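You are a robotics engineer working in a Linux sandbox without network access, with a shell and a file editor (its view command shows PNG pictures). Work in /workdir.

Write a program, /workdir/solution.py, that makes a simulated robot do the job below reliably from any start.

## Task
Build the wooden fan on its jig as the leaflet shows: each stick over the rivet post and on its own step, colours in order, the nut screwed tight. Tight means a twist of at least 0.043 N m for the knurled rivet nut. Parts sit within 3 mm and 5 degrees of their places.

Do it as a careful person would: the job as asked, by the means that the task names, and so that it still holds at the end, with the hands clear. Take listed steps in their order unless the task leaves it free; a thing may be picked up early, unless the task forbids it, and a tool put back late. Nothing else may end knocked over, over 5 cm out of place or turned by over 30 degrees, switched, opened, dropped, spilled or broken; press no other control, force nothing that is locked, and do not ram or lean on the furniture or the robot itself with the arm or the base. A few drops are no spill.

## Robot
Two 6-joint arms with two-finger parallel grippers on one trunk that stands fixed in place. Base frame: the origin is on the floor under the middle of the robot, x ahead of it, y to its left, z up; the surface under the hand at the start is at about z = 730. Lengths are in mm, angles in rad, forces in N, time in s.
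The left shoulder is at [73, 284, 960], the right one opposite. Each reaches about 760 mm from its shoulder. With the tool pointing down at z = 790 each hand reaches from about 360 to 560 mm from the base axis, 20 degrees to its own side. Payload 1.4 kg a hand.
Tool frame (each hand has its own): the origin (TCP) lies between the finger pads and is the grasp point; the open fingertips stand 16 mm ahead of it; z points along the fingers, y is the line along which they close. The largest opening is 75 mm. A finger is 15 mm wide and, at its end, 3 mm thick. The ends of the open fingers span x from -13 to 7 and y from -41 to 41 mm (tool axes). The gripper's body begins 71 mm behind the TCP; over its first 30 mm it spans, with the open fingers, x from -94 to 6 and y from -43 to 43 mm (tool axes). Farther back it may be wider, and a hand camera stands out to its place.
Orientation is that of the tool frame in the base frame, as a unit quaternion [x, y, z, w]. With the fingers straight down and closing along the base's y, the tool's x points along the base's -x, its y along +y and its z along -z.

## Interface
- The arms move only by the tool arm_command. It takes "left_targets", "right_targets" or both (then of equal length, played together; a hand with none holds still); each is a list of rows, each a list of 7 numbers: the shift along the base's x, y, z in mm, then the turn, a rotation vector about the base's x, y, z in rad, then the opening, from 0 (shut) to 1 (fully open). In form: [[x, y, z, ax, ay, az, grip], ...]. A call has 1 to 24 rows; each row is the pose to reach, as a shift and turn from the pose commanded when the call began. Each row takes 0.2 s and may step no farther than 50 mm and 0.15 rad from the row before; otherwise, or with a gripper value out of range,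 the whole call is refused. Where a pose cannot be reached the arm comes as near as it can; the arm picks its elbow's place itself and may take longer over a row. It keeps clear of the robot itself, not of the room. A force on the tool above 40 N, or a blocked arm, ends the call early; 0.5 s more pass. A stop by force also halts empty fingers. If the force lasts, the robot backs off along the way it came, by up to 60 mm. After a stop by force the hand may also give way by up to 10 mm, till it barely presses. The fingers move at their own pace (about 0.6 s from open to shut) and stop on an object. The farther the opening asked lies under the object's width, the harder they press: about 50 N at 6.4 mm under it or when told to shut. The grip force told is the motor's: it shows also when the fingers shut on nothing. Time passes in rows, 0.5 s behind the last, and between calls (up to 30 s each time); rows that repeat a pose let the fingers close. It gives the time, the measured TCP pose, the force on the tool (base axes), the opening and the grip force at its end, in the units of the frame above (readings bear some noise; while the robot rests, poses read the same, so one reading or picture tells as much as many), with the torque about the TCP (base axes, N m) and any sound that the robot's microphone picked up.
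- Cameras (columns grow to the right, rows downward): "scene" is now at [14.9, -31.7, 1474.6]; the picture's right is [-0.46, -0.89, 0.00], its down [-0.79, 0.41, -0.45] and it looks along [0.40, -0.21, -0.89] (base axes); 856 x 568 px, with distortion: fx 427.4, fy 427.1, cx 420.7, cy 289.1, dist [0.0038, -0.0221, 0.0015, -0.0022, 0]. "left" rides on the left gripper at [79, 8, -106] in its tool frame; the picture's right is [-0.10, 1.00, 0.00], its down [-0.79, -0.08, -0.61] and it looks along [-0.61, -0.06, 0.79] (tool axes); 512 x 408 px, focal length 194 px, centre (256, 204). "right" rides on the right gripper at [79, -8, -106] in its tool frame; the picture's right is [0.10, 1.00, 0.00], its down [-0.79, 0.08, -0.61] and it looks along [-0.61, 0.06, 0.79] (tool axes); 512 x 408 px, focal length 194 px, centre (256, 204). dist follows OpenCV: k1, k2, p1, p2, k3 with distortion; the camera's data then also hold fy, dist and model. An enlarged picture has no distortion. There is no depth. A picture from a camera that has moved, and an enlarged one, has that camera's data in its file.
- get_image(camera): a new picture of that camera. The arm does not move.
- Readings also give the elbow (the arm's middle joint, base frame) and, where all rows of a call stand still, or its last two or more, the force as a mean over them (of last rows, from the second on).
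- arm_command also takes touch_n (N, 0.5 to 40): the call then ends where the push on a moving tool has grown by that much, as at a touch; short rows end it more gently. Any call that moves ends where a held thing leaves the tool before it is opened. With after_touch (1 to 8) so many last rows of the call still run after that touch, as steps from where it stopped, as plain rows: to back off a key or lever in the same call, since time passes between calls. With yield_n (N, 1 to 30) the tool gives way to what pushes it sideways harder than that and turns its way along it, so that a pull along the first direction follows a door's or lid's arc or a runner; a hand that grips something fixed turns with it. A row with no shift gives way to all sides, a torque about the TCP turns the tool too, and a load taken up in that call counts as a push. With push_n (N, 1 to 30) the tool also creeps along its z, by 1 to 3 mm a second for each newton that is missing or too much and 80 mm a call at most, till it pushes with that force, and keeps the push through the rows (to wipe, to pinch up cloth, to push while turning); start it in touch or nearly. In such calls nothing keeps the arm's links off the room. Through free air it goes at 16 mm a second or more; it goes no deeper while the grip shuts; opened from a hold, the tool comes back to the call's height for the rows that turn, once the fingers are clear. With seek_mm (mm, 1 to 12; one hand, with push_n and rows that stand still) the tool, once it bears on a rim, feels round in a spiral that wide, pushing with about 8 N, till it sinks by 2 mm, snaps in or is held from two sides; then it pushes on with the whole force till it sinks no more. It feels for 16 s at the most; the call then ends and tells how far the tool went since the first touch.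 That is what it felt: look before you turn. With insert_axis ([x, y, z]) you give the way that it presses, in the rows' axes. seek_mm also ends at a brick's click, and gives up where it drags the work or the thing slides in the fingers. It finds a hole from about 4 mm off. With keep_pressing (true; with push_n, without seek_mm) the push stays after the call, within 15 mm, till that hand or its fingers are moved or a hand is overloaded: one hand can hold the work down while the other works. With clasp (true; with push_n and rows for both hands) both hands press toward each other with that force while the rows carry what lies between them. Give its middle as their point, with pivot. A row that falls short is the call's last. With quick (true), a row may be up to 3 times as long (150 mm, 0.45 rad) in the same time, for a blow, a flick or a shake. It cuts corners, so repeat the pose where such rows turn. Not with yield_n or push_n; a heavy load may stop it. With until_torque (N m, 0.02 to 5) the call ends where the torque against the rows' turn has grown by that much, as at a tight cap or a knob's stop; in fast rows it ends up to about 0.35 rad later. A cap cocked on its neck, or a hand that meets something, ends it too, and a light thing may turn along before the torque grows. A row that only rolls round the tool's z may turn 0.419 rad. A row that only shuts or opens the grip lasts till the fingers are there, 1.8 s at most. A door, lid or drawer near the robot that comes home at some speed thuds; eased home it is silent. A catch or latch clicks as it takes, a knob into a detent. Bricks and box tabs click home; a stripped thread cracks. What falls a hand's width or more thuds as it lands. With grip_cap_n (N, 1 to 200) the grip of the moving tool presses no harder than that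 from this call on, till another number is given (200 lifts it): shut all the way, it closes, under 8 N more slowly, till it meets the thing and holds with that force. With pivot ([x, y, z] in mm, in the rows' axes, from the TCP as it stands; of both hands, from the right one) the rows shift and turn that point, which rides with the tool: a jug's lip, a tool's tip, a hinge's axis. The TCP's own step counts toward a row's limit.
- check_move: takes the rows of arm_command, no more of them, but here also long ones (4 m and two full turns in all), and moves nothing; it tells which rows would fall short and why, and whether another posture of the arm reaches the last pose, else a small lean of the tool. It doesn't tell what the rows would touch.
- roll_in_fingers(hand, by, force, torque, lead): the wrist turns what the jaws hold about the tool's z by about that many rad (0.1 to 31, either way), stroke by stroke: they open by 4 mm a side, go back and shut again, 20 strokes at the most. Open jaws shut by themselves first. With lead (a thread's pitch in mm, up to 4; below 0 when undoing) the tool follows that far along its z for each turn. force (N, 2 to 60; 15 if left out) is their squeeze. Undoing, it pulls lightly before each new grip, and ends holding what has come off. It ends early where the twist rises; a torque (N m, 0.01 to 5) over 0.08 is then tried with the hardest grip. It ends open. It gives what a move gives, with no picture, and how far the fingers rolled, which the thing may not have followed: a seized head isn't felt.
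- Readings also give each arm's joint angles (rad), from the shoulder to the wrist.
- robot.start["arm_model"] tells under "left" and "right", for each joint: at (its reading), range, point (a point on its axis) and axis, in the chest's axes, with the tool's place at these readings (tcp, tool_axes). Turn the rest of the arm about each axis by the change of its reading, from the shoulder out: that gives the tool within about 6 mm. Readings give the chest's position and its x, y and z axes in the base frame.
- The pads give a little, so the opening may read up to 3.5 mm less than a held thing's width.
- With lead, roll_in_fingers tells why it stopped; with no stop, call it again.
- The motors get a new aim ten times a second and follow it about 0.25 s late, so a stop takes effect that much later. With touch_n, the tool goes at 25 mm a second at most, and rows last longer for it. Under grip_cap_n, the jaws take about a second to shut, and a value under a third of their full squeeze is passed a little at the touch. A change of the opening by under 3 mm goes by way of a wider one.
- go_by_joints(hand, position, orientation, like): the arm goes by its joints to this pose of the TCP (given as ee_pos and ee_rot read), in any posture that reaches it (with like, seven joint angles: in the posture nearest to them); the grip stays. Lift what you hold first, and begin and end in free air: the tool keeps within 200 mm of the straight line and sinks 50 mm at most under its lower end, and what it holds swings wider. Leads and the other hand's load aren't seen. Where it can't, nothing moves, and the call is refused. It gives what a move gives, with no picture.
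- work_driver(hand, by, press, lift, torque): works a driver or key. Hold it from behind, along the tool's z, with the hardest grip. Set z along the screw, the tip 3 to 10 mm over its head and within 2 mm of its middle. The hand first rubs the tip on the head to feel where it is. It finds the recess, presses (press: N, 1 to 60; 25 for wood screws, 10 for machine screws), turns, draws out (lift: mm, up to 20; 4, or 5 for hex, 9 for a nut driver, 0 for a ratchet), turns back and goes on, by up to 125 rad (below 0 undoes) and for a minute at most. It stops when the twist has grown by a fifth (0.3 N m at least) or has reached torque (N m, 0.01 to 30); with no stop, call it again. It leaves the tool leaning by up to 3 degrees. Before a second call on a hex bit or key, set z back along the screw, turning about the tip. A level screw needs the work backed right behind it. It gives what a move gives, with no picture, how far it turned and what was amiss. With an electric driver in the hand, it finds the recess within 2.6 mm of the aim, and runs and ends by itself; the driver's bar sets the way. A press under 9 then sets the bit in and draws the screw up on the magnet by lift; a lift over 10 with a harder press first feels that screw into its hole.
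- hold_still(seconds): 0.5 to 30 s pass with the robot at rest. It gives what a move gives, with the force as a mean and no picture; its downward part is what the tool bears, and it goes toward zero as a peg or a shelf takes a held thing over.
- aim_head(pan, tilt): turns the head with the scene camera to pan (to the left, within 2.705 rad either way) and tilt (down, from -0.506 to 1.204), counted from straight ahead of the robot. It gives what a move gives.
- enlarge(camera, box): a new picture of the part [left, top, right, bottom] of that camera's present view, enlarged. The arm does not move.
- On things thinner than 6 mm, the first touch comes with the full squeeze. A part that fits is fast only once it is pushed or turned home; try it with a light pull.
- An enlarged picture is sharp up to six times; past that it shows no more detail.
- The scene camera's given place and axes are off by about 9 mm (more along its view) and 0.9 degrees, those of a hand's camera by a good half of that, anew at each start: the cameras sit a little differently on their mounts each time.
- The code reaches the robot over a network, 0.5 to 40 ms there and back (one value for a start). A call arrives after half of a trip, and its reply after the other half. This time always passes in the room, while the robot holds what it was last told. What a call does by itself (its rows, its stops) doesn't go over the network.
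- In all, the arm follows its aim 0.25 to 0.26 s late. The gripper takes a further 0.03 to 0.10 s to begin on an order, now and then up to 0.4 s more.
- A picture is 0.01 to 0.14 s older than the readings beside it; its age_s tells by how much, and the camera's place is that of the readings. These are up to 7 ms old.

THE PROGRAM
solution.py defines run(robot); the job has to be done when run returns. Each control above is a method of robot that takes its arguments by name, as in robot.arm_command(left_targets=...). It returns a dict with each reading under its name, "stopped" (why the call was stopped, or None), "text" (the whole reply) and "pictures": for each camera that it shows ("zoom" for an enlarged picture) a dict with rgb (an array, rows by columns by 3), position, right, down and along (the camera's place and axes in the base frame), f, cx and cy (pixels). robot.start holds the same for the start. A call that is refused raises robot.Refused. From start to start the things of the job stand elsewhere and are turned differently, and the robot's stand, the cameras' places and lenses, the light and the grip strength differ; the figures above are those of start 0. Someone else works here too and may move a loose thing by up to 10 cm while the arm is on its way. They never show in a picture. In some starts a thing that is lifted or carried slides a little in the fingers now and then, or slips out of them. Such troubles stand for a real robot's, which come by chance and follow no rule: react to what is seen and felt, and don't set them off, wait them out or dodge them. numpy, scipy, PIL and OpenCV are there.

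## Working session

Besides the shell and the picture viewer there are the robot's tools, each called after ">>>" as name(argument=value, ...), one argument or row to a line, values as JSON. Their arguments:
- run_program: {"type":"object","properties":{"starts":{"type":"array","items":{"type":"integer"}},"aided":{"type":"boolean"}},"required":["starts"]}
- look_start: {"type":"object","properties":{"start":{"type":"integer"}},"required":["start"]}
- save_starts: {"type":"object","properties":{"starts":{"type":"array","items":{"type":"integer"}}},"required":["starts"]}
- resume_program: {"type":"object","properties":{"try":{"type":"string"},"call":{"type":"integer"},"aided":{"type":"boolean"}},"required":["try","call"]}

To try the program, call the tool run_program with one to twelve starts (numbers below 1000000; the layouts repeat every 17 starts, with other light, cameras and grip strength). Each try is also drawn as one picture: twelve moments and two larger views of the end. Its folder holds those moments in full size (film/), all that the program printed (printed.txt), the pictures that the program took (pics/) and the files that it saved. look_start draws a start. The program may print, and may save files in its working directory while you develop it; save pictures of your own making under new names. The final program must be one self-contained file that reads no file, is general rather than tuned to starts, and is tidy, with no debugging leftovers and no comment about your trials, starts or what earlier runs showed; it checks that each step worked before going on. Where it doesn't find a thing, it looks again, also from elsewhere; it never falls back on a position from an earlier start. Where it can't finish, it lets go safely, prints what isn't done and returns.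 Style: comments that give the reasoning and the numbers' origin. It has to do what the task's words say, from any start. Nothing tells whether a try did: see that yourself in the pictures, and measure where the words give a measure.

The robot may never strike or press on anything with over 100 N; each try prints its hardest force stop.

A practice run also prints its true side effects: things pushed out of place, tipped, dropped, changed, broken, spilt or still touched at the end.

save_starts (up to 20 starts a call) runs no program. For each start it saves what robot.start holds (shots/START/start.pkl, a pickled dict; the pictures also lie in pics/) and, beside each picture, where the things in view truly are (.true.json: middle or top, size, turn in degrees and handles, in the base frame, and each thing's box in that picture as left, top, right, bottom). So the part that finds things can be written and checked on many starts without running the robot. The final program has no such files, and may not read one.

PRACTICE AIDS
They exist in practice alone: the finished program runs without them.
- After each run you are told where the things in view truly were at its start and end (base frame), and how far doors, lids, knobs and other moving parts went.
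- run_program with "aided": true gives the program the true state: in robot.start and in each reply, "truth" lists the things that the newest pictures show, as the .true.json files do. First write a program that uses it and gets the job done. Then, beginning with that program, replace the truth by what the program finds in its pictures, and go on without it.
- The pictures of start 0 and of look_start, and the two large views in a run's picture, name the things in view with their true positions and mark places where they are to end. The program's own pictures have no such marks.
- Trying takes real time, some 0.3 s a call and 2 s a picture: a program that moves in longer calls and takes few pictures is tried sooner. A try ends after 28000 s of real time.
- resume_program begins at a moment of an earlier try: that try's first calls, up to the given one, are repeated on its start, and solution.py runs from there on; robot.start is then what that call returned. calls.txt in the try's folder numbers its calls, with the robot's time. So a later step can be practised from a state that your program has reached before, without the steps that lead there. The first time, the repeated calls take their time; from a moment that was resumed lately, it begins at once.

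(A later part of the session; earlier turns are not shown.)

```bash
cd /workdir; cat src/70_job.py; cat dev/wrap.py dev/drop.py
```

```text
# ------------------------------------------------------------------------------------------
# The job, in the leaflet's order.
# ------------------------------------------------------------------------------------------

HALF_FAN = ["guard", "red", "orange", "yellow", "green", "blue"]
# Where a hand goes to look round: its x, how far inward of its shoulder, its z, its yaw inward and
# its pitch (degrees). It goes outward only as far as the room is known to be free.
LOOKOUTS = [(330, 0, 975, 0, 12), (310, 170, 975, 20, 12), (270, 20, 960, 0, -15),
            (250, 240, 940, 0, -15), (270, -200, 960, -35, 0), (400, 90, 930, 0, 14),
            (380, 280, 920, 0, 14), (380, -150, 930, -30, 12), (300, 90, 900, -25, 0), (300, 200, 900, 45, 0)]
SETBACKS = 8  # for one part, before giving up


def leaflet():
    """The name of each part in turn, with the poses on the jig that all count as its place."""
    top = STEP_HEIGHTS[-1] - GUARD_KIND.bottom
    steps = [("post", -SOCKET_DEPTH, 0), ("washer", WASHER_HEIGHT, 0)]
    steps += [(name, height - KINDS[name].bottom, angle)
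              for name, height, angle in zip(HALF_FAN + HALF_FAN[::-1], STEP_HEIGHTS, STEP_ANGLES)]
    steps += [("washer", top + WASHER_HEIGHT, 0), ("nut", POST_TOP + NUT_HEIGHT + 0.5, 0)]
    return [(name, np.array([level(z * Z, yaw + more) for more in
                             np.linspace(0, 2 * np.pi, KINDS[name].folds, endpoint=False)]))
            for name, z, yaw in steps]


class Job(Hands):
    def __init__(self, robot):
        super().__init__(robot)
        self.steps, self.tight = leaflet(), False
        self.working, self.table = self.arms[0], None
        self.direct = False  # whether the part in hand was taken so that it can go straight to its place
        self.vain_rounds, self.chance = 0, np.random.default_rng(0)

    @property
    def to_do(self):
        return self.steps[len(self.fitted()):]

    def lacking(self, name):
        held = sum(bool(arm.held) and arm.held.name == name for arm in self.arms)
        return sum(other == name for other, _ in self.to_do) - held - len(self.loose(name))

    def missing(self):
        return {name for name in KINDS if self.lacking(name) > 0} | ({"jig"} - {
            thing.name for thing in self.world.things})

    def needed(self):
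        return {"jig", *(name for name, _ in self.to_do[:1])}

    def use(self, arm):
        if self.working is not arm:
            self.working.travel(self.working.rest, 900)
        self.working = arm

    def look_round(self, setbacks):
        """Looks from place to place till each arm knows its errors and nothing is missing."""
        lookouts = [(arm, *lookout) for pair in range(0, len(LOOKOUTS), 2) for arm in self.arms[::-1]
                    for lookout in LOOKOUTS[pair:pair + 2]]
        first, last = self.table is None, self.working
        if not first:  # what has gone missing is most likely near where the hand was at work
            lookouts.sort(key=lambda lookout: length((self.lookout(*lookout) - last.place)[:2, 3])
                          + 200 * (lookout[0] is not last))
        for count, (arm, *lookout) in enumerate(lookouts, 1):
            self.use(arm)
            arm.opening = 0 if arm.calibrated else OPENING
            # Each new round looks a little differently.
            arm.travel(self.lookout(arm, *lookout) @ level(yaw=0.25 * np.sin(setbacks)), 900)
            if not arm.calibrated:
                self.calibrate(arm)
            if arm.calibrated:
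                self.search(arm, self.missing())
            for name in COLOURS:
                if self.lacking(name) < 0:  # the one known nearest to the newest has been moved there
                    *older, newest = self.loose(name)
                    self.world.forget(min(older or [newest], key=lambda old: length((old.pose - newest.pose)[:3, 3])))
            if first and self.world.things:
                self.mark_out()
            if not self.missing() and all(arm.calibrated for arm in self.arms) and (count >= 4 or not first):
                break
        if self.missing() & self.needed() or first and self.missing():
            self.vain_rounds += 1
            raise Trouble("not found: " + ", ".join(sorted(self.missing())))
        self.vain_rounds = 0
        if first:
            self.table = self.mark_out()

    def lookout(self, arm, x, inward, z, yaw, pitch):
        inward = max(inward, min(130 - arm.room, 0))
        return hand([x, arm.base[1] - arm.sign * inward, z], -arm.sign * yaw * DEGREE, pitch * DEGREE)

    def mark_out(self):
        """The table reaches at least as far as the things on it, and so does the free room.

        Each arm is to rest folded up high, and turned as far outward as that room allows.
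        """
        corners = np.vstack([apply(*obstacle) for obstacle in self.obstacles()])[:, :2]
        for arm in self.arms:
            arm.room = np.max(arm.sign * (corners[:, 1] - arm.base[1]))
            # The folded hand stands 300 mm out from the swing axis.
            swing = arm.sign * np.arcsin(np.clip(arm.room / 300, 0, 0.85))
            arm.rest = hand(arm.base + turn(swing * Z) @ [200, 0, 30], swing)
        return corners.min(axis=0) - 15, corners.max(axis=0)

    def obstacles(self, but=None):
        obstacles = [(thing.place, thing.kind.corners) for thing in self.world.things if thing is not but]
        if self.jig in self.world.things:
            obstacles += [(self.jig.pose @ level(yaw=angle), step) for angle, step in zip(STEP_ANGLES, STEPS)]
        return obstacles + [(place, RACK) for place in self.racks]

    def plan_for(self, thing, goals, whim):
        obstacles = self.obstacles(thing)
        if isinstance(thing.kind, Toppled):
            upright = thing.kind.upright
            spots = free_spots(upright, obstacles, self.table)
            costs = taking(self.arms, upright, spots, obstacles).min(axis=(0, 2))
            spots = spots[costs <= costs.min() + 0.5] @ pose(upright.bottom * Z)
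            stood = np.array([level(yaw=yaw) @ thing.kind.stood for yaw in np.arange(0, 360, 20) * DEGREE])
            goals = (inverse(self.jig.pose) @ spots[:, None] @ stood).reshape(-1, 4, 4)
        return plan(self.arms, thing, goals, self.jig.pose, obstacles, self.table, whim)

    def choose(self, setbacks):
        """Of two like parts, takes the one that leaves the easier work for both."""
        name, goals = self.to_do[0]
        later = [goals for other, goals in self.to_do[1:] if other == name]
        whim, choices = self.chance.uniform(0, 1.5 * setbacks, len(ROUND_WAYS)), []
        for thing in self.loose(name):
            cost, *way = self.plan_for(thing, goals, whim)
            cost += sum(min(self.plan_for(other, then, whim)[0], 100) for then in later
                        for other in self.loose(name) if other is not thing)
            choices.append((cost, thing, *way))
        return min(choices, key=lambda choice: choice[0])

    def fetch(self, setbacks):
        cost, part, arm, grip, goal, direct = self.choose(setbacks)
        if cost == np.inf:
            self.world.forget(part)  # it may have been seen amiss
            raise Trouble(f"neither arm can bring the {part.name} to its place")
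        self.direct = direct and not isinstance(part.kind, Toppled)
        self.use(arm)
        self.pick(arm, part, grip)
        if self.direct:
            self.deliver(arm, goal)
        elif direct:
            self.lay_down(arm, self.jig.pose @ goal)
            self.world.forget(part)  # a new look tells how it has come to stand
        else:
            self.lay_down(arm, goal)

    def deliver(self, arm, goal):
        {POST_KIND: self.seat_post, NUT_KIND: self.start_nut}.get(arm.held.kind, self.thread)(arm, goal)
        self.checked = False
        self.let_go(arm, goal, self.jig)

    def put_aside(self, arm):
        """Lays the held part where it is easiest to take up again, else where it came from."""
        part, obstacles = arm.held, self.obstacles(arm.held)
        spots = free_spots(part.kind, obstacles, self.table)
        tools = spots @ inverse(part.pose)
        costs = (strain(arm, tools) + bumping(tools, obstacles)
                 + taking(self.arms, part.kind, spots, obstacles).min(axis=(0, 2)))
        self.lay_down(arm, spots[np.argmin(costs)] if np.isfinite(costs).any() else part.came_from)

    def check(self):
        """The last part must lie within the task's 3 mm and 5 degrees, with a margin, in some view."""
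        part, views = self.fitted()[-1], viewpoints(self.arms, self.jig.pose)
        if length((self.working.place - self.jig.pose)[:2, 3]) < 60 and self.working.place[2, 3] < 880:
            views.insert(0, (self.working, None))
        for arm, tool in views:
            if tool is not None:
                self.use(arm)
                arm.travel(tool, CRUISE)
                self.see_jig(arm, 8)
            step = self.offset(arm, part)
            if step is not None and length(step[:2]) < 2.5 and abs(step[2]) < 3 and abs(step[5]) < 4 * DEGREE:
                self.checked = True
                return
        self.checked = True
        self.lose(part)

    def advance(self, setbacks):
        """Does the next thing, whatever state the last one has left."""
        holding = next((arm for arm in self.arms if arm.held), None)
        if self.table is None or self.missing() & self.needed():
            self.look_round(setbacks)
        elif holding:
            self.use(holding)
            goals = self.to_do[0][1]
            costs = strain(holding, self.aim(holding, goals))
            if self.direct and setbacks % 3 and costs.min() < 4 * HANDOVER:
                self.deliver(holding, goals[np.argmin(costs)])
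            else:
                self.put_aside(holding)
        elif not self.checked:
            self.check()
        elif self.to_do:
            self.fetch(setbacks)
        else:
            nut = self.fitted()[-1]
            arm, *stroke = best_stroke(self.arms, self.jig.pose @ level(nut.pose[2, 3] * Z))
            self.use(arm)
            self.tighten(arm, nut, *stroke)
            self.tight = True

    def withdraw(self):
        """After a setback: finds out whether the part is still held, and lifts the hand clear."""
        arm = self.working
        if arm.held:
            arm.set_fingers(0)
            if not self.holds(arm, arm.held.kind):
                self.world.forget(arm.held)
                arm.held = None
        if not arm.held:
            arm.set_fingers(min(arm.width + 8, OPENING))
        arm.move(raised(arm.place, max(CRUISE + 25 - arm.place[2, 3], 1)), 8)
        self.attempt(arm.regain)

    def work(self):
        """Goes on till the nut is tight, or till one step has cost too much."""
        (moves, setbacks), went_well = np.zeros((2, len(self.steps) + 1), int), True
        while not self.tight and setbacks.max() <= SETBACKS and moves.max() <= 4 * SETBACKS and self.vain_rounds < 2:
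            went_well = (went_well or self.attempt(self.withdraw)) and self.attempt(
                self.advance, setbacks[len(self.fitted())])
            moves[len(self.fitted())] += 1
            setbacks[len(self.fitted())] += not went_well

    def attempt(self, action, *arguments):
        try:
            action(*arguments)
        except (Trouble, self.working.robot.Refused) as trouble:
            print(f"Setback: {trouble}.")
            return False
        return True

    def leave(self, arm):
        """Sets down whatever the hand still holds, and takes it clear."""
        self.use(arm)
        self.withdraw()
        if arm.held:
            self.attempt(self.put_aside, arm)
        arm.travel(arm.rest, 900)


def run(robot):
    job = Job(robot)
    for arm in job.arms:
        job.attempt(arm.regain)
        job.attempt(arm.travel, arm.rest, 940)
    job.work()
    for arm in job.arms:
        if arm is job.working or arm.held:
            job.attempt(job.leave, arm)
    if not job.tight:
        print("Not done: " + ", ".join([f"fit the {name}" for name, _ in job.to_do] + ["tighten the nut."]))


# ================= development wrapper (not part of the final program) =================
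import zlib, pickle, time, os, json, traceback
np.set_printoptions(precision=2, suppress=True, linewidth=200)
_LOG = open('log.txt', 'w'); _FITS = []; _PECKS = []; _STATE = dict(t=0.0, calls=0, pic=0)
def log(*a):
    print(f"[{_STATE['t']:6.1f} c{_STATE['calls']}]", *a, file=_LOG, flush=True)
def dg(s): return np.r_[s[:3], s[3:] / DEGREE]
class _Robot:
    def __init__(s, r): s._r = r; s.start = r.start; s.Refused = r.Refused
    def __getattr__(s, n):
        if n.startswith('__'): raise AttributeError(n)
        def f(**kw):
            r = getattr(s._r, n)(**kw); _STATE['calls'] += 1; _STATE['t'] = r.get('time_s', _STATE['t']); _STATE['last'] = r if 'right_wrist_force' in r else _STATE.get('last')
            if n not in ('arm_command', 'enlarge', 'get_image') or r.get('stopped') or 'reach' in r['text'] or 'sound' in r['text'] or 'heard' in r['text'] or 'short' in r['text']:
                log('CALL', n, {k: v for k, v in kw.items() if 'targets' not in k}, ' | '.join(l for l in r['text'].split('\n') if not l.startswith(('left_', 'right_', 'chest', 'time_s', 'head'))))
            return r
        return f
def overlay(view, shape, place, label=''):
    im = (np.clip((view.picture.rgb[:, :, ::-1] / 255) ** .75 * 1.1, 0, 1) * 255).astype(np.uint8).copy()
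    px = view.draw(shape, place)[1]; ok = view.free[view.cell(px)] > 0
    for u in px[ok]: cv2.circle(im, (int(round(u[0])), int(round(u[1]))), 0 if view.picture.focal < 300 else 1, (255, 0, 255), -1)
    cv2.putText(im, label, (4, 400), 0, .5, (0, 0, 255), 1, cv2.LINE_AA); return im
_best_fit = best_fit
def best_fit(views, shape, place, prior, radius, yaws=(0.0,), *a, **kw):
    t = time.process_time(); fit = _best_fit(views, shape, place, prior, radius, yaws, *a, **kw); n = len(_FITS)
    name = {id(k.shape): s for s, k in globals().items() if isinstance(k, Kind)}.get(id(shape), 'other').replace('_KIND', ''); tag = 'jig' if name == 'other' and shape.lines and np.ptp(shape.lines[0][:, 0]) > 100 else name
    log(f'  fit{n} {tag} q={fit.quality:.2f} n={fit.count} r={radius:.0f}', dg(fit.step), f'{time.process_time() - t:.2f}s')
    _FITS.append(dict(name=name, tag=tag, shape=None if name != 'other' else [l.astype(np.float32) for l in shape.lines], bodies=shape.bodies if name == 'other' else None, place=place, prior=prior, radius=radius, yaws=yaws, step=fit.step, q=fit.quality,
                      views=[(v.picture.number, v.camera, zlib.compress(np.packbits(v.free).tobytes())) for v in views]))
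    return fit
_pic_init = Picture.__init__
def _pi(s, data):
    _pic_init(s, data); s.number = _STATE['calls']
Picture.__init__ = _pi
def _traced(cls, name, after=None):
    f = getattr(cls, name)
    def g(s, *a, **kw):
        if not after: log(name, *[getattr(x, 'name', getattr(x, 'side', '')) for x in a])
        r = f(s, *a, **kw)
        if after: after(s, a, r)
        return r
    setattr(cls, name, g)
_traced(Arm, 'settle', lambda s, a, r: log('  settle miss(read)', dg(step_between(a[0], s.place)), 'dq', (s.joints - s.joints_for(a[0])) * 1e3, s.led * 1e3) or _PECKS.append((s.side, s.joints, s.solve(s.sent), s.joints_for(a[0]), np.sign(s.led), s.joints_for(raised(a[0], 20)))))
_make_up = Arm.make_up
def _mu(s, tool):
    m = step_between(tool, s.place)[:3]; _make_up(s, tool); log('  make_up', m, '->', step_between(tool, s.place)[:3])
Arm.make_up = _mu
_traced(Arm, 'sink', lambda s, a, r: log('  sink miss(read)', dg(step_between(a[0], s.place)), 'F', _STATE['last'][s.side + '_wrist_force']))
_traced(Arm, 'set_fingers', lambda s, a, r: log('  fingers', a[0], '->', s.width, _STATE['last'][s.side + '_gripper_force']))
_traced(World, 'learn', lambda s, a, r: log('    learn', a[1].name, a[1].pose[:3, 3], round(yaw_of(a[1].pose) / DEGREE, 1), 'off', a[0].offsets / DEGREE, 'left', dg(a[0].leftover)))
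_trouble = Trouble.__init__
def _tr(s, *a):
    log('TROUBLE', *a); _STATE['lost'] = _STATE.get('lost', 0) + ('not found' in a[0]); _trouble(s, *a)
Trouble.__init__ = _tr
for _n in ('pick', 'let_go', 'arrive', 'engage', 'lay_down', 'start_nut', 'tighten'): _traced(Hands, _n)
for _n in ('look_round', 'withdraw', 'put_aside', 'leave'): _traced(Job, _n)
_traced(Hands, 'miss', lambda s, a, r: log('  MISS', dg(r)))
_traced(Hands, 'see_held', lambda s, a, r: log('  in hand', dg(step_between(DOWN, a[0].held.pose)), a[0].width))
_traced(Hands, 'see_post', lambda s, a, r: log('  post', r.step[:2], round(r.quality, 2), r.count))
_traced(Hands, 'offset', lambda s, a, r: log('OFFSET', a[1].name, None if r is None else dg(r), a[1].pose[2, 3]))
_traced(Eyes, 'calibrate', lambda s, a, r: log('CAL', a[0].side, a[0].calibrated, a[0].mount[:3, 3]))
_traced(Eyes, 'search', lambda s, a, r: log('SEARCHED', a[0].side, a[0].place[:3, 3], 'missing', sorted(s.missing()), [(t.name + '*' * (t.kind.folds == 1), t.pose[:3, 3].round().astype(int).tolist()) for t in s.world.things if t.name in SMALL_PARTS and not t.carrier]))
_traced(Arm, 'swing', lambda s, a, r: log('  swing', round(a[2] / DEGREE), round(a[3] / DEGREE), 'twist', s.twist, 'w', s.width, 'F', _STATE['last'][s.side + '_wrist_force'], 'miss', dg(step_between(a[0] @ level(yaw=a[3]) @ a[1], s.place))))
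_traced(Job, 'choose', lambda s, a, r: log('PLAN', len(s.to_do), f'{r[0]:.1f}', r[1].name, r[1].pose[:3, 3], r[2].side, dg(step_between(DOWN, r[3]))[3:], r[4][:3, 3], round(yaw_of(r[4]) / DEGREE), r[5]))
_advance = Job.advance
def _adv(s, n):
    if _STATE['calls'] > 1200: raise KeyboardInterrupt
    checkpoint(s, f'fitted {len(s.fitted())} setbacks {n}'); _advance(s, n)
Job.advance = _adv
_panorama = Arm.panorama
def _pano(s):
    p = _panorama(s); cv2.imwrite(f'pano{p.number}.jpg', np.clip(p.rgb[:, :, ::-1], 0, 255).astype(np.uint8), [cv2.IMWRITE_JPEG_QUALITY, 96])
    json.dump(dict(f=float(p.focal), cx=float(p.centre[0] + .5), cy=float(p.centre[1] + .5)), open(f'pano{p.number}.json', 'w')); return p
Arm.panorama = _pano
class _Pickler(pickle.Pickler):
    def persistent_id(s, o):
        if isinstance(o, _Robot): return 'robot'
        if isinstance(o, Picture): return 'lens'
        if isinstance(o, (Kind, Shape)):
            for n, k in globals().items():
                if n == 'TOPPLED':
                    for nn, kk in k.items():
                        if kk is o or kk.shape is o: return f'TOPPLED["{nn}"]' + ('' if kk is o else '.shape')
                if n.endswith('_KIND') and (k is o or k.shape is o): return n + ('' if k is o else '.shape')
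        if isinstance(o, type) and o.__name__ in ('Job', 'Arm', 'World', 'Thing'): return o.__name__
def checkpoint(job, tag=''):
    _Pickler(open(f"ck_{_STATE['calls']}.pkl", 'wb')).dump(job); log('CHECKPOINT', tag)
def restore(robot, path):
    class U(pickle.Unpickler):
        def persistent_load(s, n):
            if n == 'lens': return Picture(pickle.load(open('/workdir/shots/0/start.pkl', 'rb'))['pictures']['right'])
            return robot if n == 'robot' else eval(n)
    _STATE['calls'] = int(path.split('_')[-1][:-4]); job = U(open(path, 'rb')).load()
    job.steps = leaflet(); job.last_turns = getattr(job, 'last_turns', 0.0)
    if not hasattr(job.arms[0], 'shift'):
        for a in job.arms: a.shift = np.zeros(6)
        old = job.world.doubt; keep = np.r_[0:6, 12:18, 18:24, 30:36, 36:len(old) + 12]
        job.world.doubt = np.zeros((len(old) + 12,) * 2); job.world.doubt[np.ix_(keep, keep)] = old
    for a in job.arms: a.read(robot.start)
    return job
def finish(robot, path):
    job = restore(robot, path); job.work()
    for arm in job.arms:
        if arm is job.working or arm.held: job.attempt(job.leave, arm)
    print('tight' if job.tight else 'NOT DONE'); return job
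_run = globals().get('run')
def run(robot):
    try: (globals().get('main') or _run)(_Robot(robot))
    except KeyboardInterrupt: print('dev stop')
    except Exception: log(traceback.format_exc()); print(traceback.format_exc()[-150:])
    finally: pickle.dump(_FITS, open('fits.pkl', 'wb')); pickle.dump(_PECKS, open('pecks.pkl', 'wb'))
_START = int(os.getcwd().split('start')[-1].split('/')[0]) if 'start' in os.getcwd() else -1
_DROPS = {154: ('post', 0.5), 167: ('post', 1.0), 164: ('post', 0.8), 169: ('nut', 0.2), 165: ('nut', 0.3)}
_arrive = Hands.arrive
def _drop(s, arm, mouth):
    if _START in _DROPS and _DROPS[_START][0] == arm.held.name:
        share = _DROPS.pop(_START)[1]; end = s.aim(arm, pose(40 * X) @ mouth); start = arm.place
        tool = stepped(start, share * step_between(start, end)); tool[2, 3] = s.cruise(arm)
        arm.travel(tool @ pose(rotation=turn(0.3 * X)), s.cruise(arm)); arm.set_fingers(40); log('FORCED DROP at', arm.place[:3, 3]); print('forced drop')
        raise Trouble('dev drop')
    _arrive(s, arm, mouth)
Hands.arrive = _drop
```

```bash
cd /workdir; ls runs | grep 033; ls runs/033_start167 | head -50; cat runs/033_start167/printed.txt; grep -e SEARCHED -e TROUBLE runs/033_start167/log.txt | cut -c1-200
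```

```text
033_start153
033_start154
033_start159
033_start160
033_start162
033_start163
033_start164
033_start165
033_start166
033_start167
033_start168
033_start169
calls.txt
ck_299.pkl
ck_4.pkl
film
film.png
fits.pkl
log.txt
pano108.jpg
pano108.json
pano122.jpg
pano122.json
pano137.jpg
pano137.json
pano151.jpg
pano151.json
pano166.jpg
pano166.json
pano180.jpg
pano180.json
pano195.jpg
pano195.json
pano20.jpg
pano20.json
pano209.jpg
pano209.json
pano224.jpg
pano224.json
pano238.jpg
pano238.json
pano253.jpg
pano253.json
pano267.jpg
pano267.json
pano282.jpg
pano282.json
pano296.jpg
pano296.json
pano314.jpg
pano314.json
pano328.jpg
pano328.json
pano34.jpg
pano34.json
pano343.jpg
pano343.json
pano357.jpg
pano357.json
pano372.jpg
pano372.json
pano386.jpg
Setback: not found: nut.
Setback: not found: nut.
Not done: fit the post, fit the washer, fit the guard, fit the red, fit the orange, fit the yellow, fit the green, fit the blue, fit the blue, fit the green, fit the yellow, fit the orange, fit the red, fit the guard, fit the washer, fit the nut, tighten the nut.
[   8.5 c20] SEARCHED right [ 326.79 -299.57  970.65] missing ['blue', 'green', 'guard', 'nut', 'orange', 'post', 'red', 'washer', 'yellow'] [('washer', [289, -453, 751])]
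[  15.0 c34] SEARCHED right [ 315.88 -132.83  969.46] missing ['green', 'nut', 'post', 'washer'] [('washer', [302, -457, 751])]
[  24.6 c50] SEARCHED left [344.73 302.07 970.68] missing ['green', 'nut'] [('washer', [283, -454, 752]), ('washer', [323, 283, 750]), ('post', [390, 354, 730])]
[  30.5 c64] SEARCHED left [304.32 132.35 968.9 ] missing ['green', 'nut'] [('washer', [281, -454, 752]), ('washer', [327, 282, 750]), ('post', [394, 353, 730])]
[  39.1 c79] SEARCHED right [ 271.88 -278.39  957.87] missing ['green', 'nut'] [('washer', [284, -454, 752]), ('washer', [329, 282, 750]), ('post', [396, 353, 730])]
[  44.1 c93] SEARCHED right [250.53 -60.32 935.73] missing ['green', 'nut'] [('washer', [284, -454, 752]), ('washer', [328, 282, 750]), ('post', [396, 353, 730])]
[  53.1 c108] SEARCHED left [274.71 283.07 955.65] missing ['green', 'nut'] [('washer', [283, -454, 752]), ('washer', [325, 282, 750]), ('post', [393, 353, 730])]
[  58.3 c122] SEARCHED left [243.84  60.25 938.54] missing ['green', 'nut'] [('washer', [283, -455, 752]), ('washer', [326, 282, 750]), ('post', [393, 353, 730])]
[  65.8 c137] SEARCHED right [ 268.2  -434.8   957.89] missing ['green', 'nut'] [('washer', [284, -455, 752]), ('washer', [326, 282, 750]), ('post', [393, 353, 730])]
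[  71.2 c151] SEARCHED right [ 392.7  -213.41  926.09] missing ['nut'] [('washer', [284, -454, 752]), ('washer', [327, 282, 750]), ('post', [394, 353, 730])]
[  79.6 c166] SEARCHED left [272.26 300.33 958.11] missing ['nut'] [('washer', [283, -454, 752]), ('washer', [325, 282, 750]), ('post', [393, 353, 730])]
[  85.1 c180] SEARCHED left [394.48 207.72 927.34] missing ['nut'] [('washer', [282, -454, 752]), ('washer', [326, 282, 750]), ('post', [393, 353, 730])]
[  95.1 c195] SEARCHED right [381.33 -22.87 914.7 ] missing ['nut'] [('washer', [281, -454, 752]), ('washer', [327, 282, 750]), ('post', [394, 352, 730])]
[ 101.3 c209] SEARCHED right [ 375.19 -436.41  932.68] missing ['nut'] [('washer', [282, -454, 752]), ('washer', [327, 282, 750]), ('post', [394, 352, 730])]
[ 110.6 c224] SEARCHED left [374.8   23.39 916.37] missing ['nut'] [('washer', [282, -454, 752]), ('washer', [329, 282, 750]), ('post', [396, 352, 730])]
[ 116.1 c238] SEARCHED left [384.71 297.59 931.6 ] missing ['nut'] [('washer', [282, -454, 752]), ('washer', [328, 282, 750]), ('post', [396, 353, 730])]
[ 124.5 c253] SEARCHED right [ 299.67 -208.84  900.21] missing ['nut'] [('washer', [282, -454, 752]), ('washer', [328, 282, 750]), ('post', [396, 353, 730])]
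[ 130.4 c267] SEARCHED right [ 299.94 -101.33  894.88] missing ['nut'] [('washer', [282, -454, 752]), ('washer', [328, 282, 750]), ('post', [396, 352, 730])]
[ 139.7 c282] SEARCHED left [300.55 215.29 897.74] missing ['nut'] [('washer', [281, -454, 752]), ('washer', [328, 282, 750]), ('post', [395, 352, 729])]
[ 145.4 c296] SEARCHED left [294.96 100.8  896.79] missing ['nut'] [('washer', [281, -454, 752]), ('washer', [328, 282, 750]), ('post', [395, 352, 730])]
[ 145.4 c296] TROUBLE not found: nut
[ 156.9 c314] SEARCHED right [ 326.68 -298.92  971.22] missing ['nut'] [('washer', [281, -454, 752]), ('washer', [327, 282, 750]), ('post', [395, 352, 730])]
[ 161.8 c328] SEARCHED right [ 310.49 -129.31  969.15] missing ['nut'] [('washer', [282, -455, 752]), ('washer', [328, 282, 750]), ('post', [395, 352, 730])]
[ 170.9 c343] SEARCHED left [328.97 300.27 970.39] missing ['nut'] [('washer', [281, -455, 752]), ('washer', [328, 282, 750]), ('post', [395, 352, 730])]
[ 175.8 c357] SEARCHED left [304.83 132.92 969.62] missing ['nut'] [('washer', [281, -455, 751]), ('washer', [327, 281, 750]), ('post', [395, 352, 730])]
[ 184.0 c372] SEARCHED right [ 271.44 -276.05  958.24] missing ['nut'] [('washer', [282, -455, 751]), ('washer', [327, 281, 750]), ('post', [395, 352, 730])]
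[ 189.2 c386] SEARCHED right [250.17 -61.48 934.94] missing ['nut'] [('washer', [281, -455, 751]), ('washer', [327, 282, 750]), ('post', [395, 352, 730])]
[ 199.0 c401] SEARCHED left [269.35 280.41 957.71] missing ['nut'] [('washer', [281, -455, 751]), ('washer', [327, 282, 750]), ('post', [395, 352, 730])]
[ 204.2 c415] SEARCHED left [252.13  61.94 937.51] missing ['nut'] [('washer', [281, -455, 751]), ('washer', [327, 282, 750]), ('post', [395, 352, 730])]
[ 212.4 c430] SEARCHED right [ 264.31 -437.99  957.07] missing ['nut'] [('washer', [282, -455, 752]), ('washer', [327, 281, 750]), ('post', [395, 352, 730])]
[ 218.3 c444] SEARCHED right [ 394.71 -211.11  927.79] missing ['nut'] [('washer', [282, -455, 752]), ('washer', [328, 281, 750]), ('post', [395, 352, 730])]
[ 226.7 c459] SEARCHED left [271.65 300.3  958.68] missing ['nut'] [('washer', [282, -455, 752]), ('washer', [327, 281, 750]), ('post', [394, 352, 730])]
[ 231.7 c473] SEARCHED left [393.71 207.65 927.41] missing ['nut'] [('washer', [282, -455, 752]), ('washer', [327, 281, 750]), ('post', [394, 352, 730])]
[ 242.0 c488] SEARCHED right [378.64 -22.68 914.46] missing ['nut'] [('washer', [281, -455, 752]), ('washer', [327, 281, 750]), ('post', [394, 352, 730])]
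[ 247.9 c502] SEARCHED right [ 378.31 -436.86  931.58] missing ['nut'] [('washer', [282, -455, 752]), ('washer', [327, 281, 750]), ('post', [394, 352, 730])]
[ 257.6 c517] SEARCHED left [375.52  23.06 917.7 ] missing ['nut'] [('washer', [281, -455, 752]), ('washer', [327, 281, 750]), ('post', [394, 352, 730])]
[ 263.5 c531] SEARCHED left [385.32 298.03 931.58] missing ['nut'] [('washer', [281, -455, 752]), ('washer', [327, 281, 750]), ('post', [394, 352, 730])]
[ 272.2 c546] SEARCHED right [ 299.5  -209.54  900.86] missing ['nut'] [('washer', [282, -455, 752]), ('washer', [327, 281, 750]), ('post', [394, 352, 730])]
[ 278.2 c560] SEARCHED right [ 299.47 -101.5   895.31] missing ['nut'] [('washer', [282, -455, 752]), ('washer', [327, 282, 750]), ('post', [394, 352, 730])]
[ 286.8 c575] SEARCHED left [298.48 212.63 899.58] missing ['nut'] [('washer', [282, -455, 752]), ('washer', [327, 282, 750]), ('post', [394, 352, 730])]
[ 292.6 c589] SEARCHED left [295.81 100.12 895.96] missing ['nut'] [('washer', [282, -455, 752]), ('washer', [327, 282, 750]), ('post', [394, 352, 730])]
[ 292.6 c589] TROUBLE not found: nut
```

```bash
cd /workdir; python3 -c "
import cv2,numpy as np
ims=[cv2.resize(cv2.imread(f'runs/033_start167/pano{n}.jpg'),None,fx=.45,fy=.45,interpolation=cv2.INTER_AREA) for n in (20,34,79,93,137,50)]
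cv2.imwrite('my/m.png',np.vstack([np.hstack(ims[i:i+2]) for i in (0,2,4)]))"; cat my/s8.py; cat my/s10.py; cat my/ck.py
```

```text
exec(open('/workdir/my/ck.py').read()); import time
run, ck, name = sys.argv[1:4]; r=Run(run); ims=[]; labs=[]
_bf=best_fit; ALL=[]
def best_fit(views, shape, *a, **k):
    f=_bf(views, shape, *a, **k); ALL.append((f,views)); return f
for c in map(int, sys.argv[4:]):
    job=load(f'{r.dir}/ck_{ck}.pkl'); job.handled={name}
    cam=[d['views'][0][1] for d in r.fits if d['views'][0][0]==c][-1]
    side=[l for l in open(r.dir+'/log.txt') if f'c{c}] SEARCHED' in l][0].split('SEARCHED ')[1].split()[0]
    arm=job.arms[side=='right']; arm.joints=arm.joints_for(cam@inverse(arm.mount)); arm.seen_at=arm.joints; arm.width=0
    pic=r.picture(c); chart=Chart(job.views(arm,[pic])[0]); t=time.time(); out=[]
    for kind in (KINDS[name], TOPPLED.get(name)):
        if kind is None: continue
        ALL.clear(); job.find_small_parts(arm,pic,chart,name,kind)
        best=sorted(ALL,key=lambda f:-f[0].quality)[:4]
        print(c, 'lying' if kind.folds==1 else 'up', len(ALL), [(round(f.quality,2), f.count, f.pose[:3,3].round().astype(int).tolist(), round(yaw_of(f.pose)/DEGREE)) for f,_ in best], 'found', [(t.kind.folds,t.pose[:3,3].round().tolist()) for t in job.loose(name)], f'{time.time()-t:.1f}s')
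        if best:
            f,v=best[0]; im=overlay(v[0],f.shape,f.pose); u=v[0].project(f.pose[:3,3]).astype(int); u=np.clip(u,110,np.array(im.shape[1::-1])-110)
            ims.append(cv2.resize(im[u[1]-90:u[1]+90,u[0]-110:u[0]+110],(512,408))); labs.append(f'{c} {f.quality:.2f}')
        for t_ in job.loose(name): job.world.forget(t_)
mont(ims,'/workdir/my/m.png',4,0.6,labs)
exec(open('/workdir/my/ck.py').read())
r=Run('032_start145'); ims=[]; labs=[]
for c in (668,682,696,710,724,738,753,768):
    cam=[d['views'][0][1] for d in r.fits if d['views'][0][0]==c]
    if not cam: continue
    v=View(r.picture(c),cam[-1]); u=v.project(np.array([493,76,758.])).astype(int); im=(np.clip((v.picture.rgb[:, :, ::-1] / 255) ** .75 * 1.1, 0, 1) * 255).astype(np.uint8); u=np.clip(u,110,np.array(im.shape[1::-1])-110)
    ims.append(cv2.resize(im[u[1]-90:u[1]+90,u[0]-110:u[0]+110],(512,408))); labs.append(f'{c}')
mont(ims,'/workdir/my/m.png',4,0.6,labs)
import sys; _a=sys.argv; sys.argv=['x']; exec(open('/workdir/dev/v.py').read().split("if __name__")[0]); sys.argv=_a
def load(path):
    class U(pickle.Unpickler):
        def persistent_load(s, n):
            if n == 'lens': return Picture(pickle.load(open('/workdir/shots/0/start.pkl', 'rb'))['pictures']['right'])
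            return None if n == 'robot' else eval(n)
    return U(open(path,'rb')).load()
def cks(run): return sorted(glob.glob(f'/workdir/runs/{run}/ck_*.pkl'),key=lambda f:int(f.split('_')[-1][:-4]))
```

View /workdir/my/m.png

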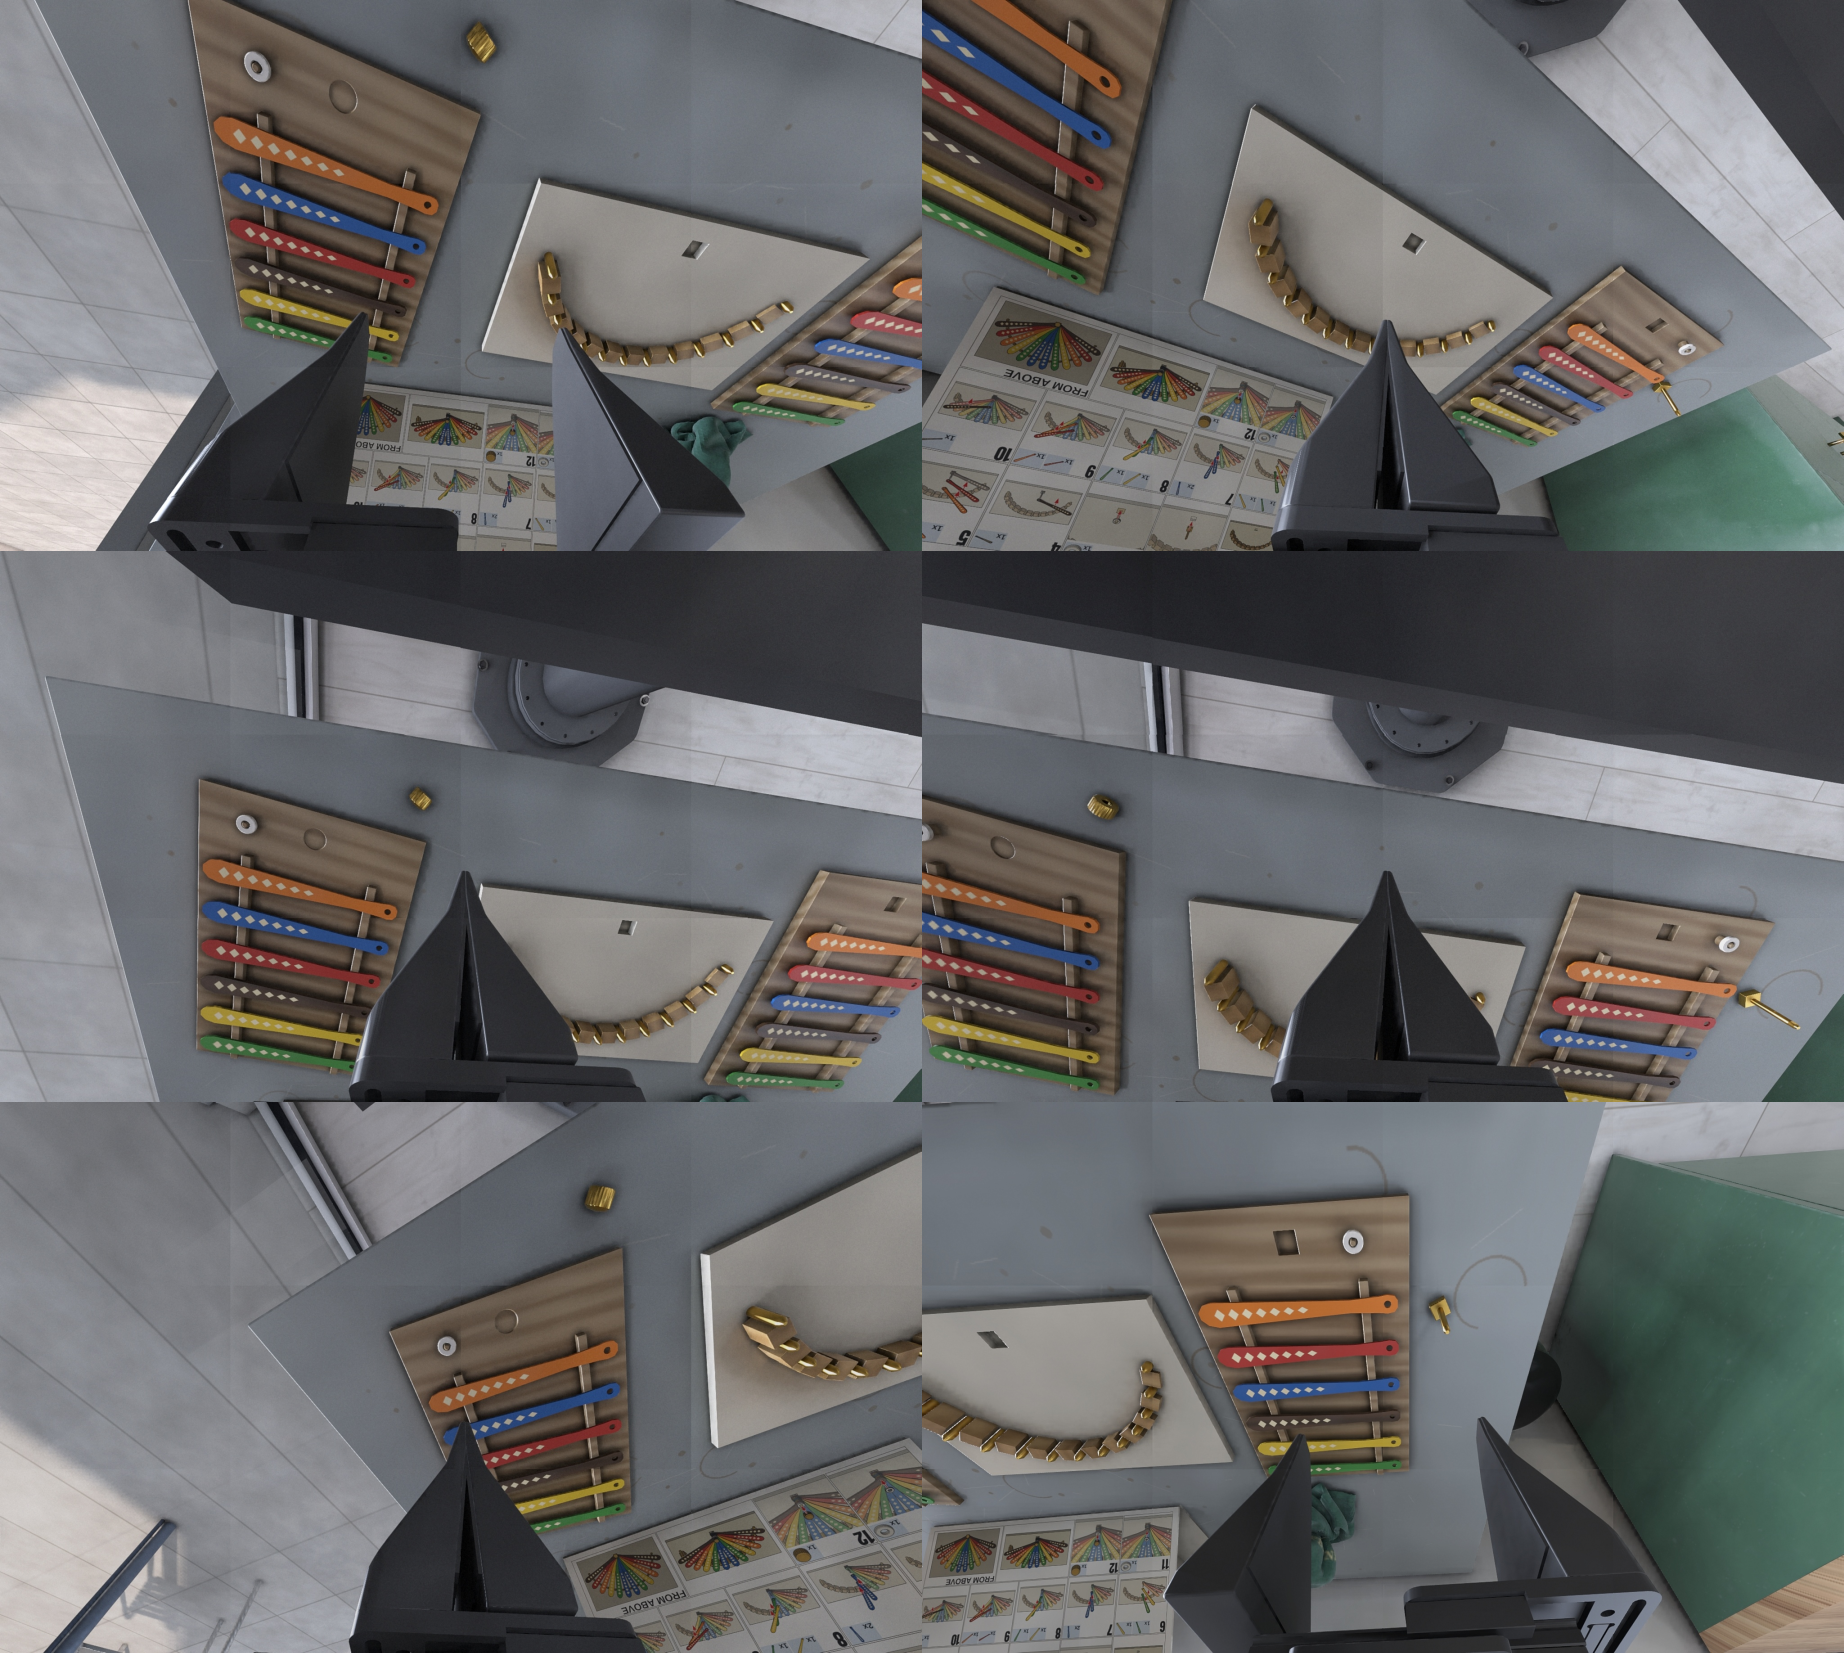

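```bash
cd /workdir; python3 -c "
import cv2,numpy as np
ims=[]
for n,(x,y) in ((20,(481,42)),(79,(420,247)),(93,(181,254)),(137,(599,96))):
    im=cv2.imread(f'runs/033_start167/pano{n}.jpg'); x=int(x/.45); y=int(y/.45); ims.append(cv2.resize(im[y-70:y+70,x-70:x+70],(420,420),interpolation=cv2.INTER_CUBIC))
cv2.imwrite('my/m2.png',np.hstack(ims))"; python3 my/s8.py 033_start167 299 nut 20 79 93 137 253 2>&1 | cut -c1-300; ls shots
```

```text
20 up 11 [(np.float64(0.69), 212, [508, -24, 761], 7), (np.float64(0.66), 212, [493, 1, 758], 6), (np.float64(0.64), 212, [546, -379, 737], -3), (np.float64(0.63), 212, [267, -304, 730], 9)] found [] 0.4s
20 lying 33 [(np.float64(0.84), 89, [262, -300, 723], 139), (np.float64(0.84), 92, [266, -304, 721], -42), (np.float64(0.83), 86, [261, -302, 736], 140), (np.float64(0.75), 89, [493, 28, 731], 139)] found [(1, [261.0, -300.0, 730.0])] 4.2s
79 up 10 [(np.float64(0.71), 212, [251, -303, 734], 4), (np.float64(0.61), 212, [474, 18, 749], 5), (np.float64(0.6), 212, [511, -64, 753], -6), (np.float64(0.58), 212, [409, -342, 736], -4)] found [] 0.3s
79 lying 30 [(np.float64(0.85), 92, [250, -302, 723], 141), (np.float64(0.82), 92, [250, -302, 723], 141), (np.float64(0.76), 89, [255, -306, 724], -39), (np.float64(0.72), 97, [483, -16, 750], 46)] found [(1, [249.0, -302.0, 730.0])] 3.8s
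93 up 10 [(np.float64(0.63), 212, [251, -304, 740], -4), (np.float64(0.62), 212, [396, -212, 764], 0), (np.float64(0.58), 212, [467, -176, 743], -19), (np.float64(0.52), 212, [468, -178, 762], 10)] found [] 0.3s
93 lying 27 [(np.float64(0.95), 97, [252, -298, 739], -41), (np.float64(0.93), 97, [247, -294, 739], 139), (np.float64(0.86), 97, [252, -302, 726], 72), (np.float64(0.73), 89, [397, -208, 747], 51)] found [(1, [252.0, -298.0, 739.0])] 3.6s
137 up 12 [(np.float64(0.65), 212, [251, -304, 731], 0), (np.float64(0.64), 212, [717, -230, 749], -6), (np.float64(0.6), 212, [711, -168, 745], -2), (np.float64(0.59), 212, [467, -173, 759], 4)] found [] 0.4s
137 lying 30 [(np.float64(0.9), 92, [255, -305, 728], -41), (np.float64(0.88), 92, [255, -305, 728], -41), (np.float64(0.83), 89, [249, -302, 730], 142), (np.float64(0.76), 86, [404, -216, 745], -49)] found [(1, [254.0, -305.0, 730.0])] 4.0s
253 up 14 [(np.float64(0.71), 212, [247, -303, 745], -1), (np.float64(0.67), 212, [499, -96, 746], -6), (np.float64(0.64), 140, [534, 131, 752], -9), (np.float64(0.62), 212, [497, -70, 748], -4)] found [] 0.5s
253 lying 42 [(np.float64(0.91), 116, [251, -303, 735], -40), (np.float64(0.81), 98, [247, -305, 729], 130), (np.float64(0.79), 104, [251, -310, 728], -51), (np.float64(0.75), 52, [548, 142, 736], -12)] found [(1, [251.0, -303.0, 735.0])] 5.5s
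0
1
10
11
12
13
14
15
16
2
3
4
5
6
7
8
9
```

View /workdir/my/m2.png

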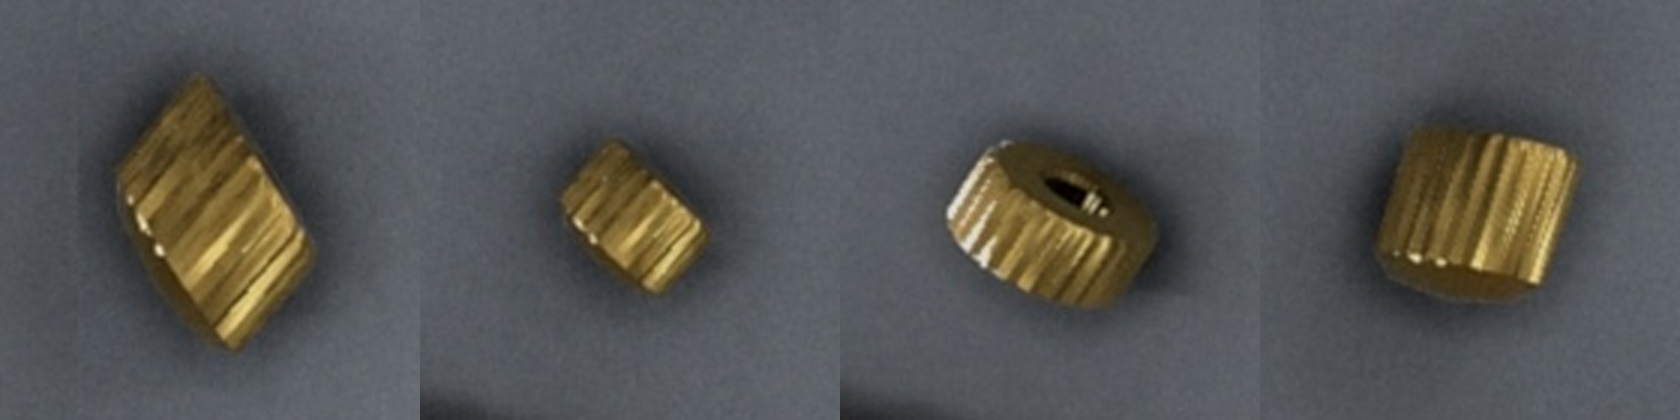

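```bash
cd /workdir; grep -n -e TROUBLE -e tighten -e start_nut -e "PLAN [12] " runs/033_start159/log.txt | cut -c1-150 | head -40; grep -e CALL runs/033_start159/log.txt | cut -c1-250 | tail -20 | head -4
```

```text
842:[ 812.6 c507] TROUBLE the guard is not where it was
907:[ 858.9 c561] PLAN 2 1.2 washer [ 337.69 -347.24  751.27] right [0. 0. 0.] [ 0.   0.  36.9] 30 True
946:[ 888.6 c583] PLAN 1 2.6 nut [ 545.24 -152.37  739.73] right [  0.   0. 120.] [ 0.   0.  54.1] -90 True
957:[ 901.3 c591] start_nut right 
988:[ 922.6 c608] tighten right nut   
1130:[1190.3 c734] TROUBLE the right arm fell short: stopped in row 18 (right hand): the held thing left the tool; the commanded pose is now the measu
1135:[1194.4 c737] tighten right nut   
1213:[1293.5 c794] TROUBLE the right arm fell short: stopped in row 21 (right hand): the held thing left the tool; the commanded pose is now the measu
1218:[1297.5 c797] tighten right nut   
1346:[1483.6 c903] TROUBLE the right arm fell short: stopped in row 18 (right hand): the held thing left the tool; the commanded pose is now the measu
1351:[1487.7 c906] tighten right nut   
1363:[1503.7 c915] TROUBLE the right arm fell short: stopped in row 20 (right hand): the held thing left the tool; the commanded pose is now the measu
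1368:[1507.5 c918] tighten right nut   
1380:[1524.7 c927] TROUBLE the right arm fell short: stopped in row 23 (right hand): the held thing left the tool; the commanded pose is now the measu
1385:[1528.8 c930] tighten right nut   
1397:[1547.0 c939] TROUBLE the right arm fell short: stopped in row 24 (right hand): the held thing left the tool; the commanded pose is now the measu
1402:[1551.0 c942] tighten right nut   
1418:[1557.8 c947] TROUBLE the nut is not seen on the post
1428:[1562.4 c951] TROUBLE the jig is not where it was
1454:[1672.6 c1237] TROUBLE not found: jig
[   0.8 c1] CALL go_by_joints {'hand': 'left', 'position': [313.3, 110.6, 948.6], 'orientation': [0.006, 1.0, -0.005, -0.001], 'like': [0.564, 0.309, 0.0, 1.592, 1.236, 1.562, 0.553]} 
[   3.9 c3] CALL go_by_joints {'hand': 'right', 'position': [330.6, -214.8, 977.1], 'orientation': [-0.001, 1.0, 0.004, -0.002], 'like': [0.26, 0.206, 0.0, 1.609, 1.328, 1.562, 0.258]} 
[ 818.9 c510] CALL go_by_joints {'hand': 'right', 'position': [310.2, -105.7, 858.5], 'orientation': [0.015, 0.99, -0.009, 0.138], 'like': [0.672, 0.215, 0.0, 2.07, 0.651, 1.759, 0.684]} 
[1190.3 c734] CALL arm_command {} right joints allow a turn about the tool's z of: [1.92, -2.269] | stopped in row 18 (right hand): the held thing left the tool; the commanded pose is now the measured one
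```

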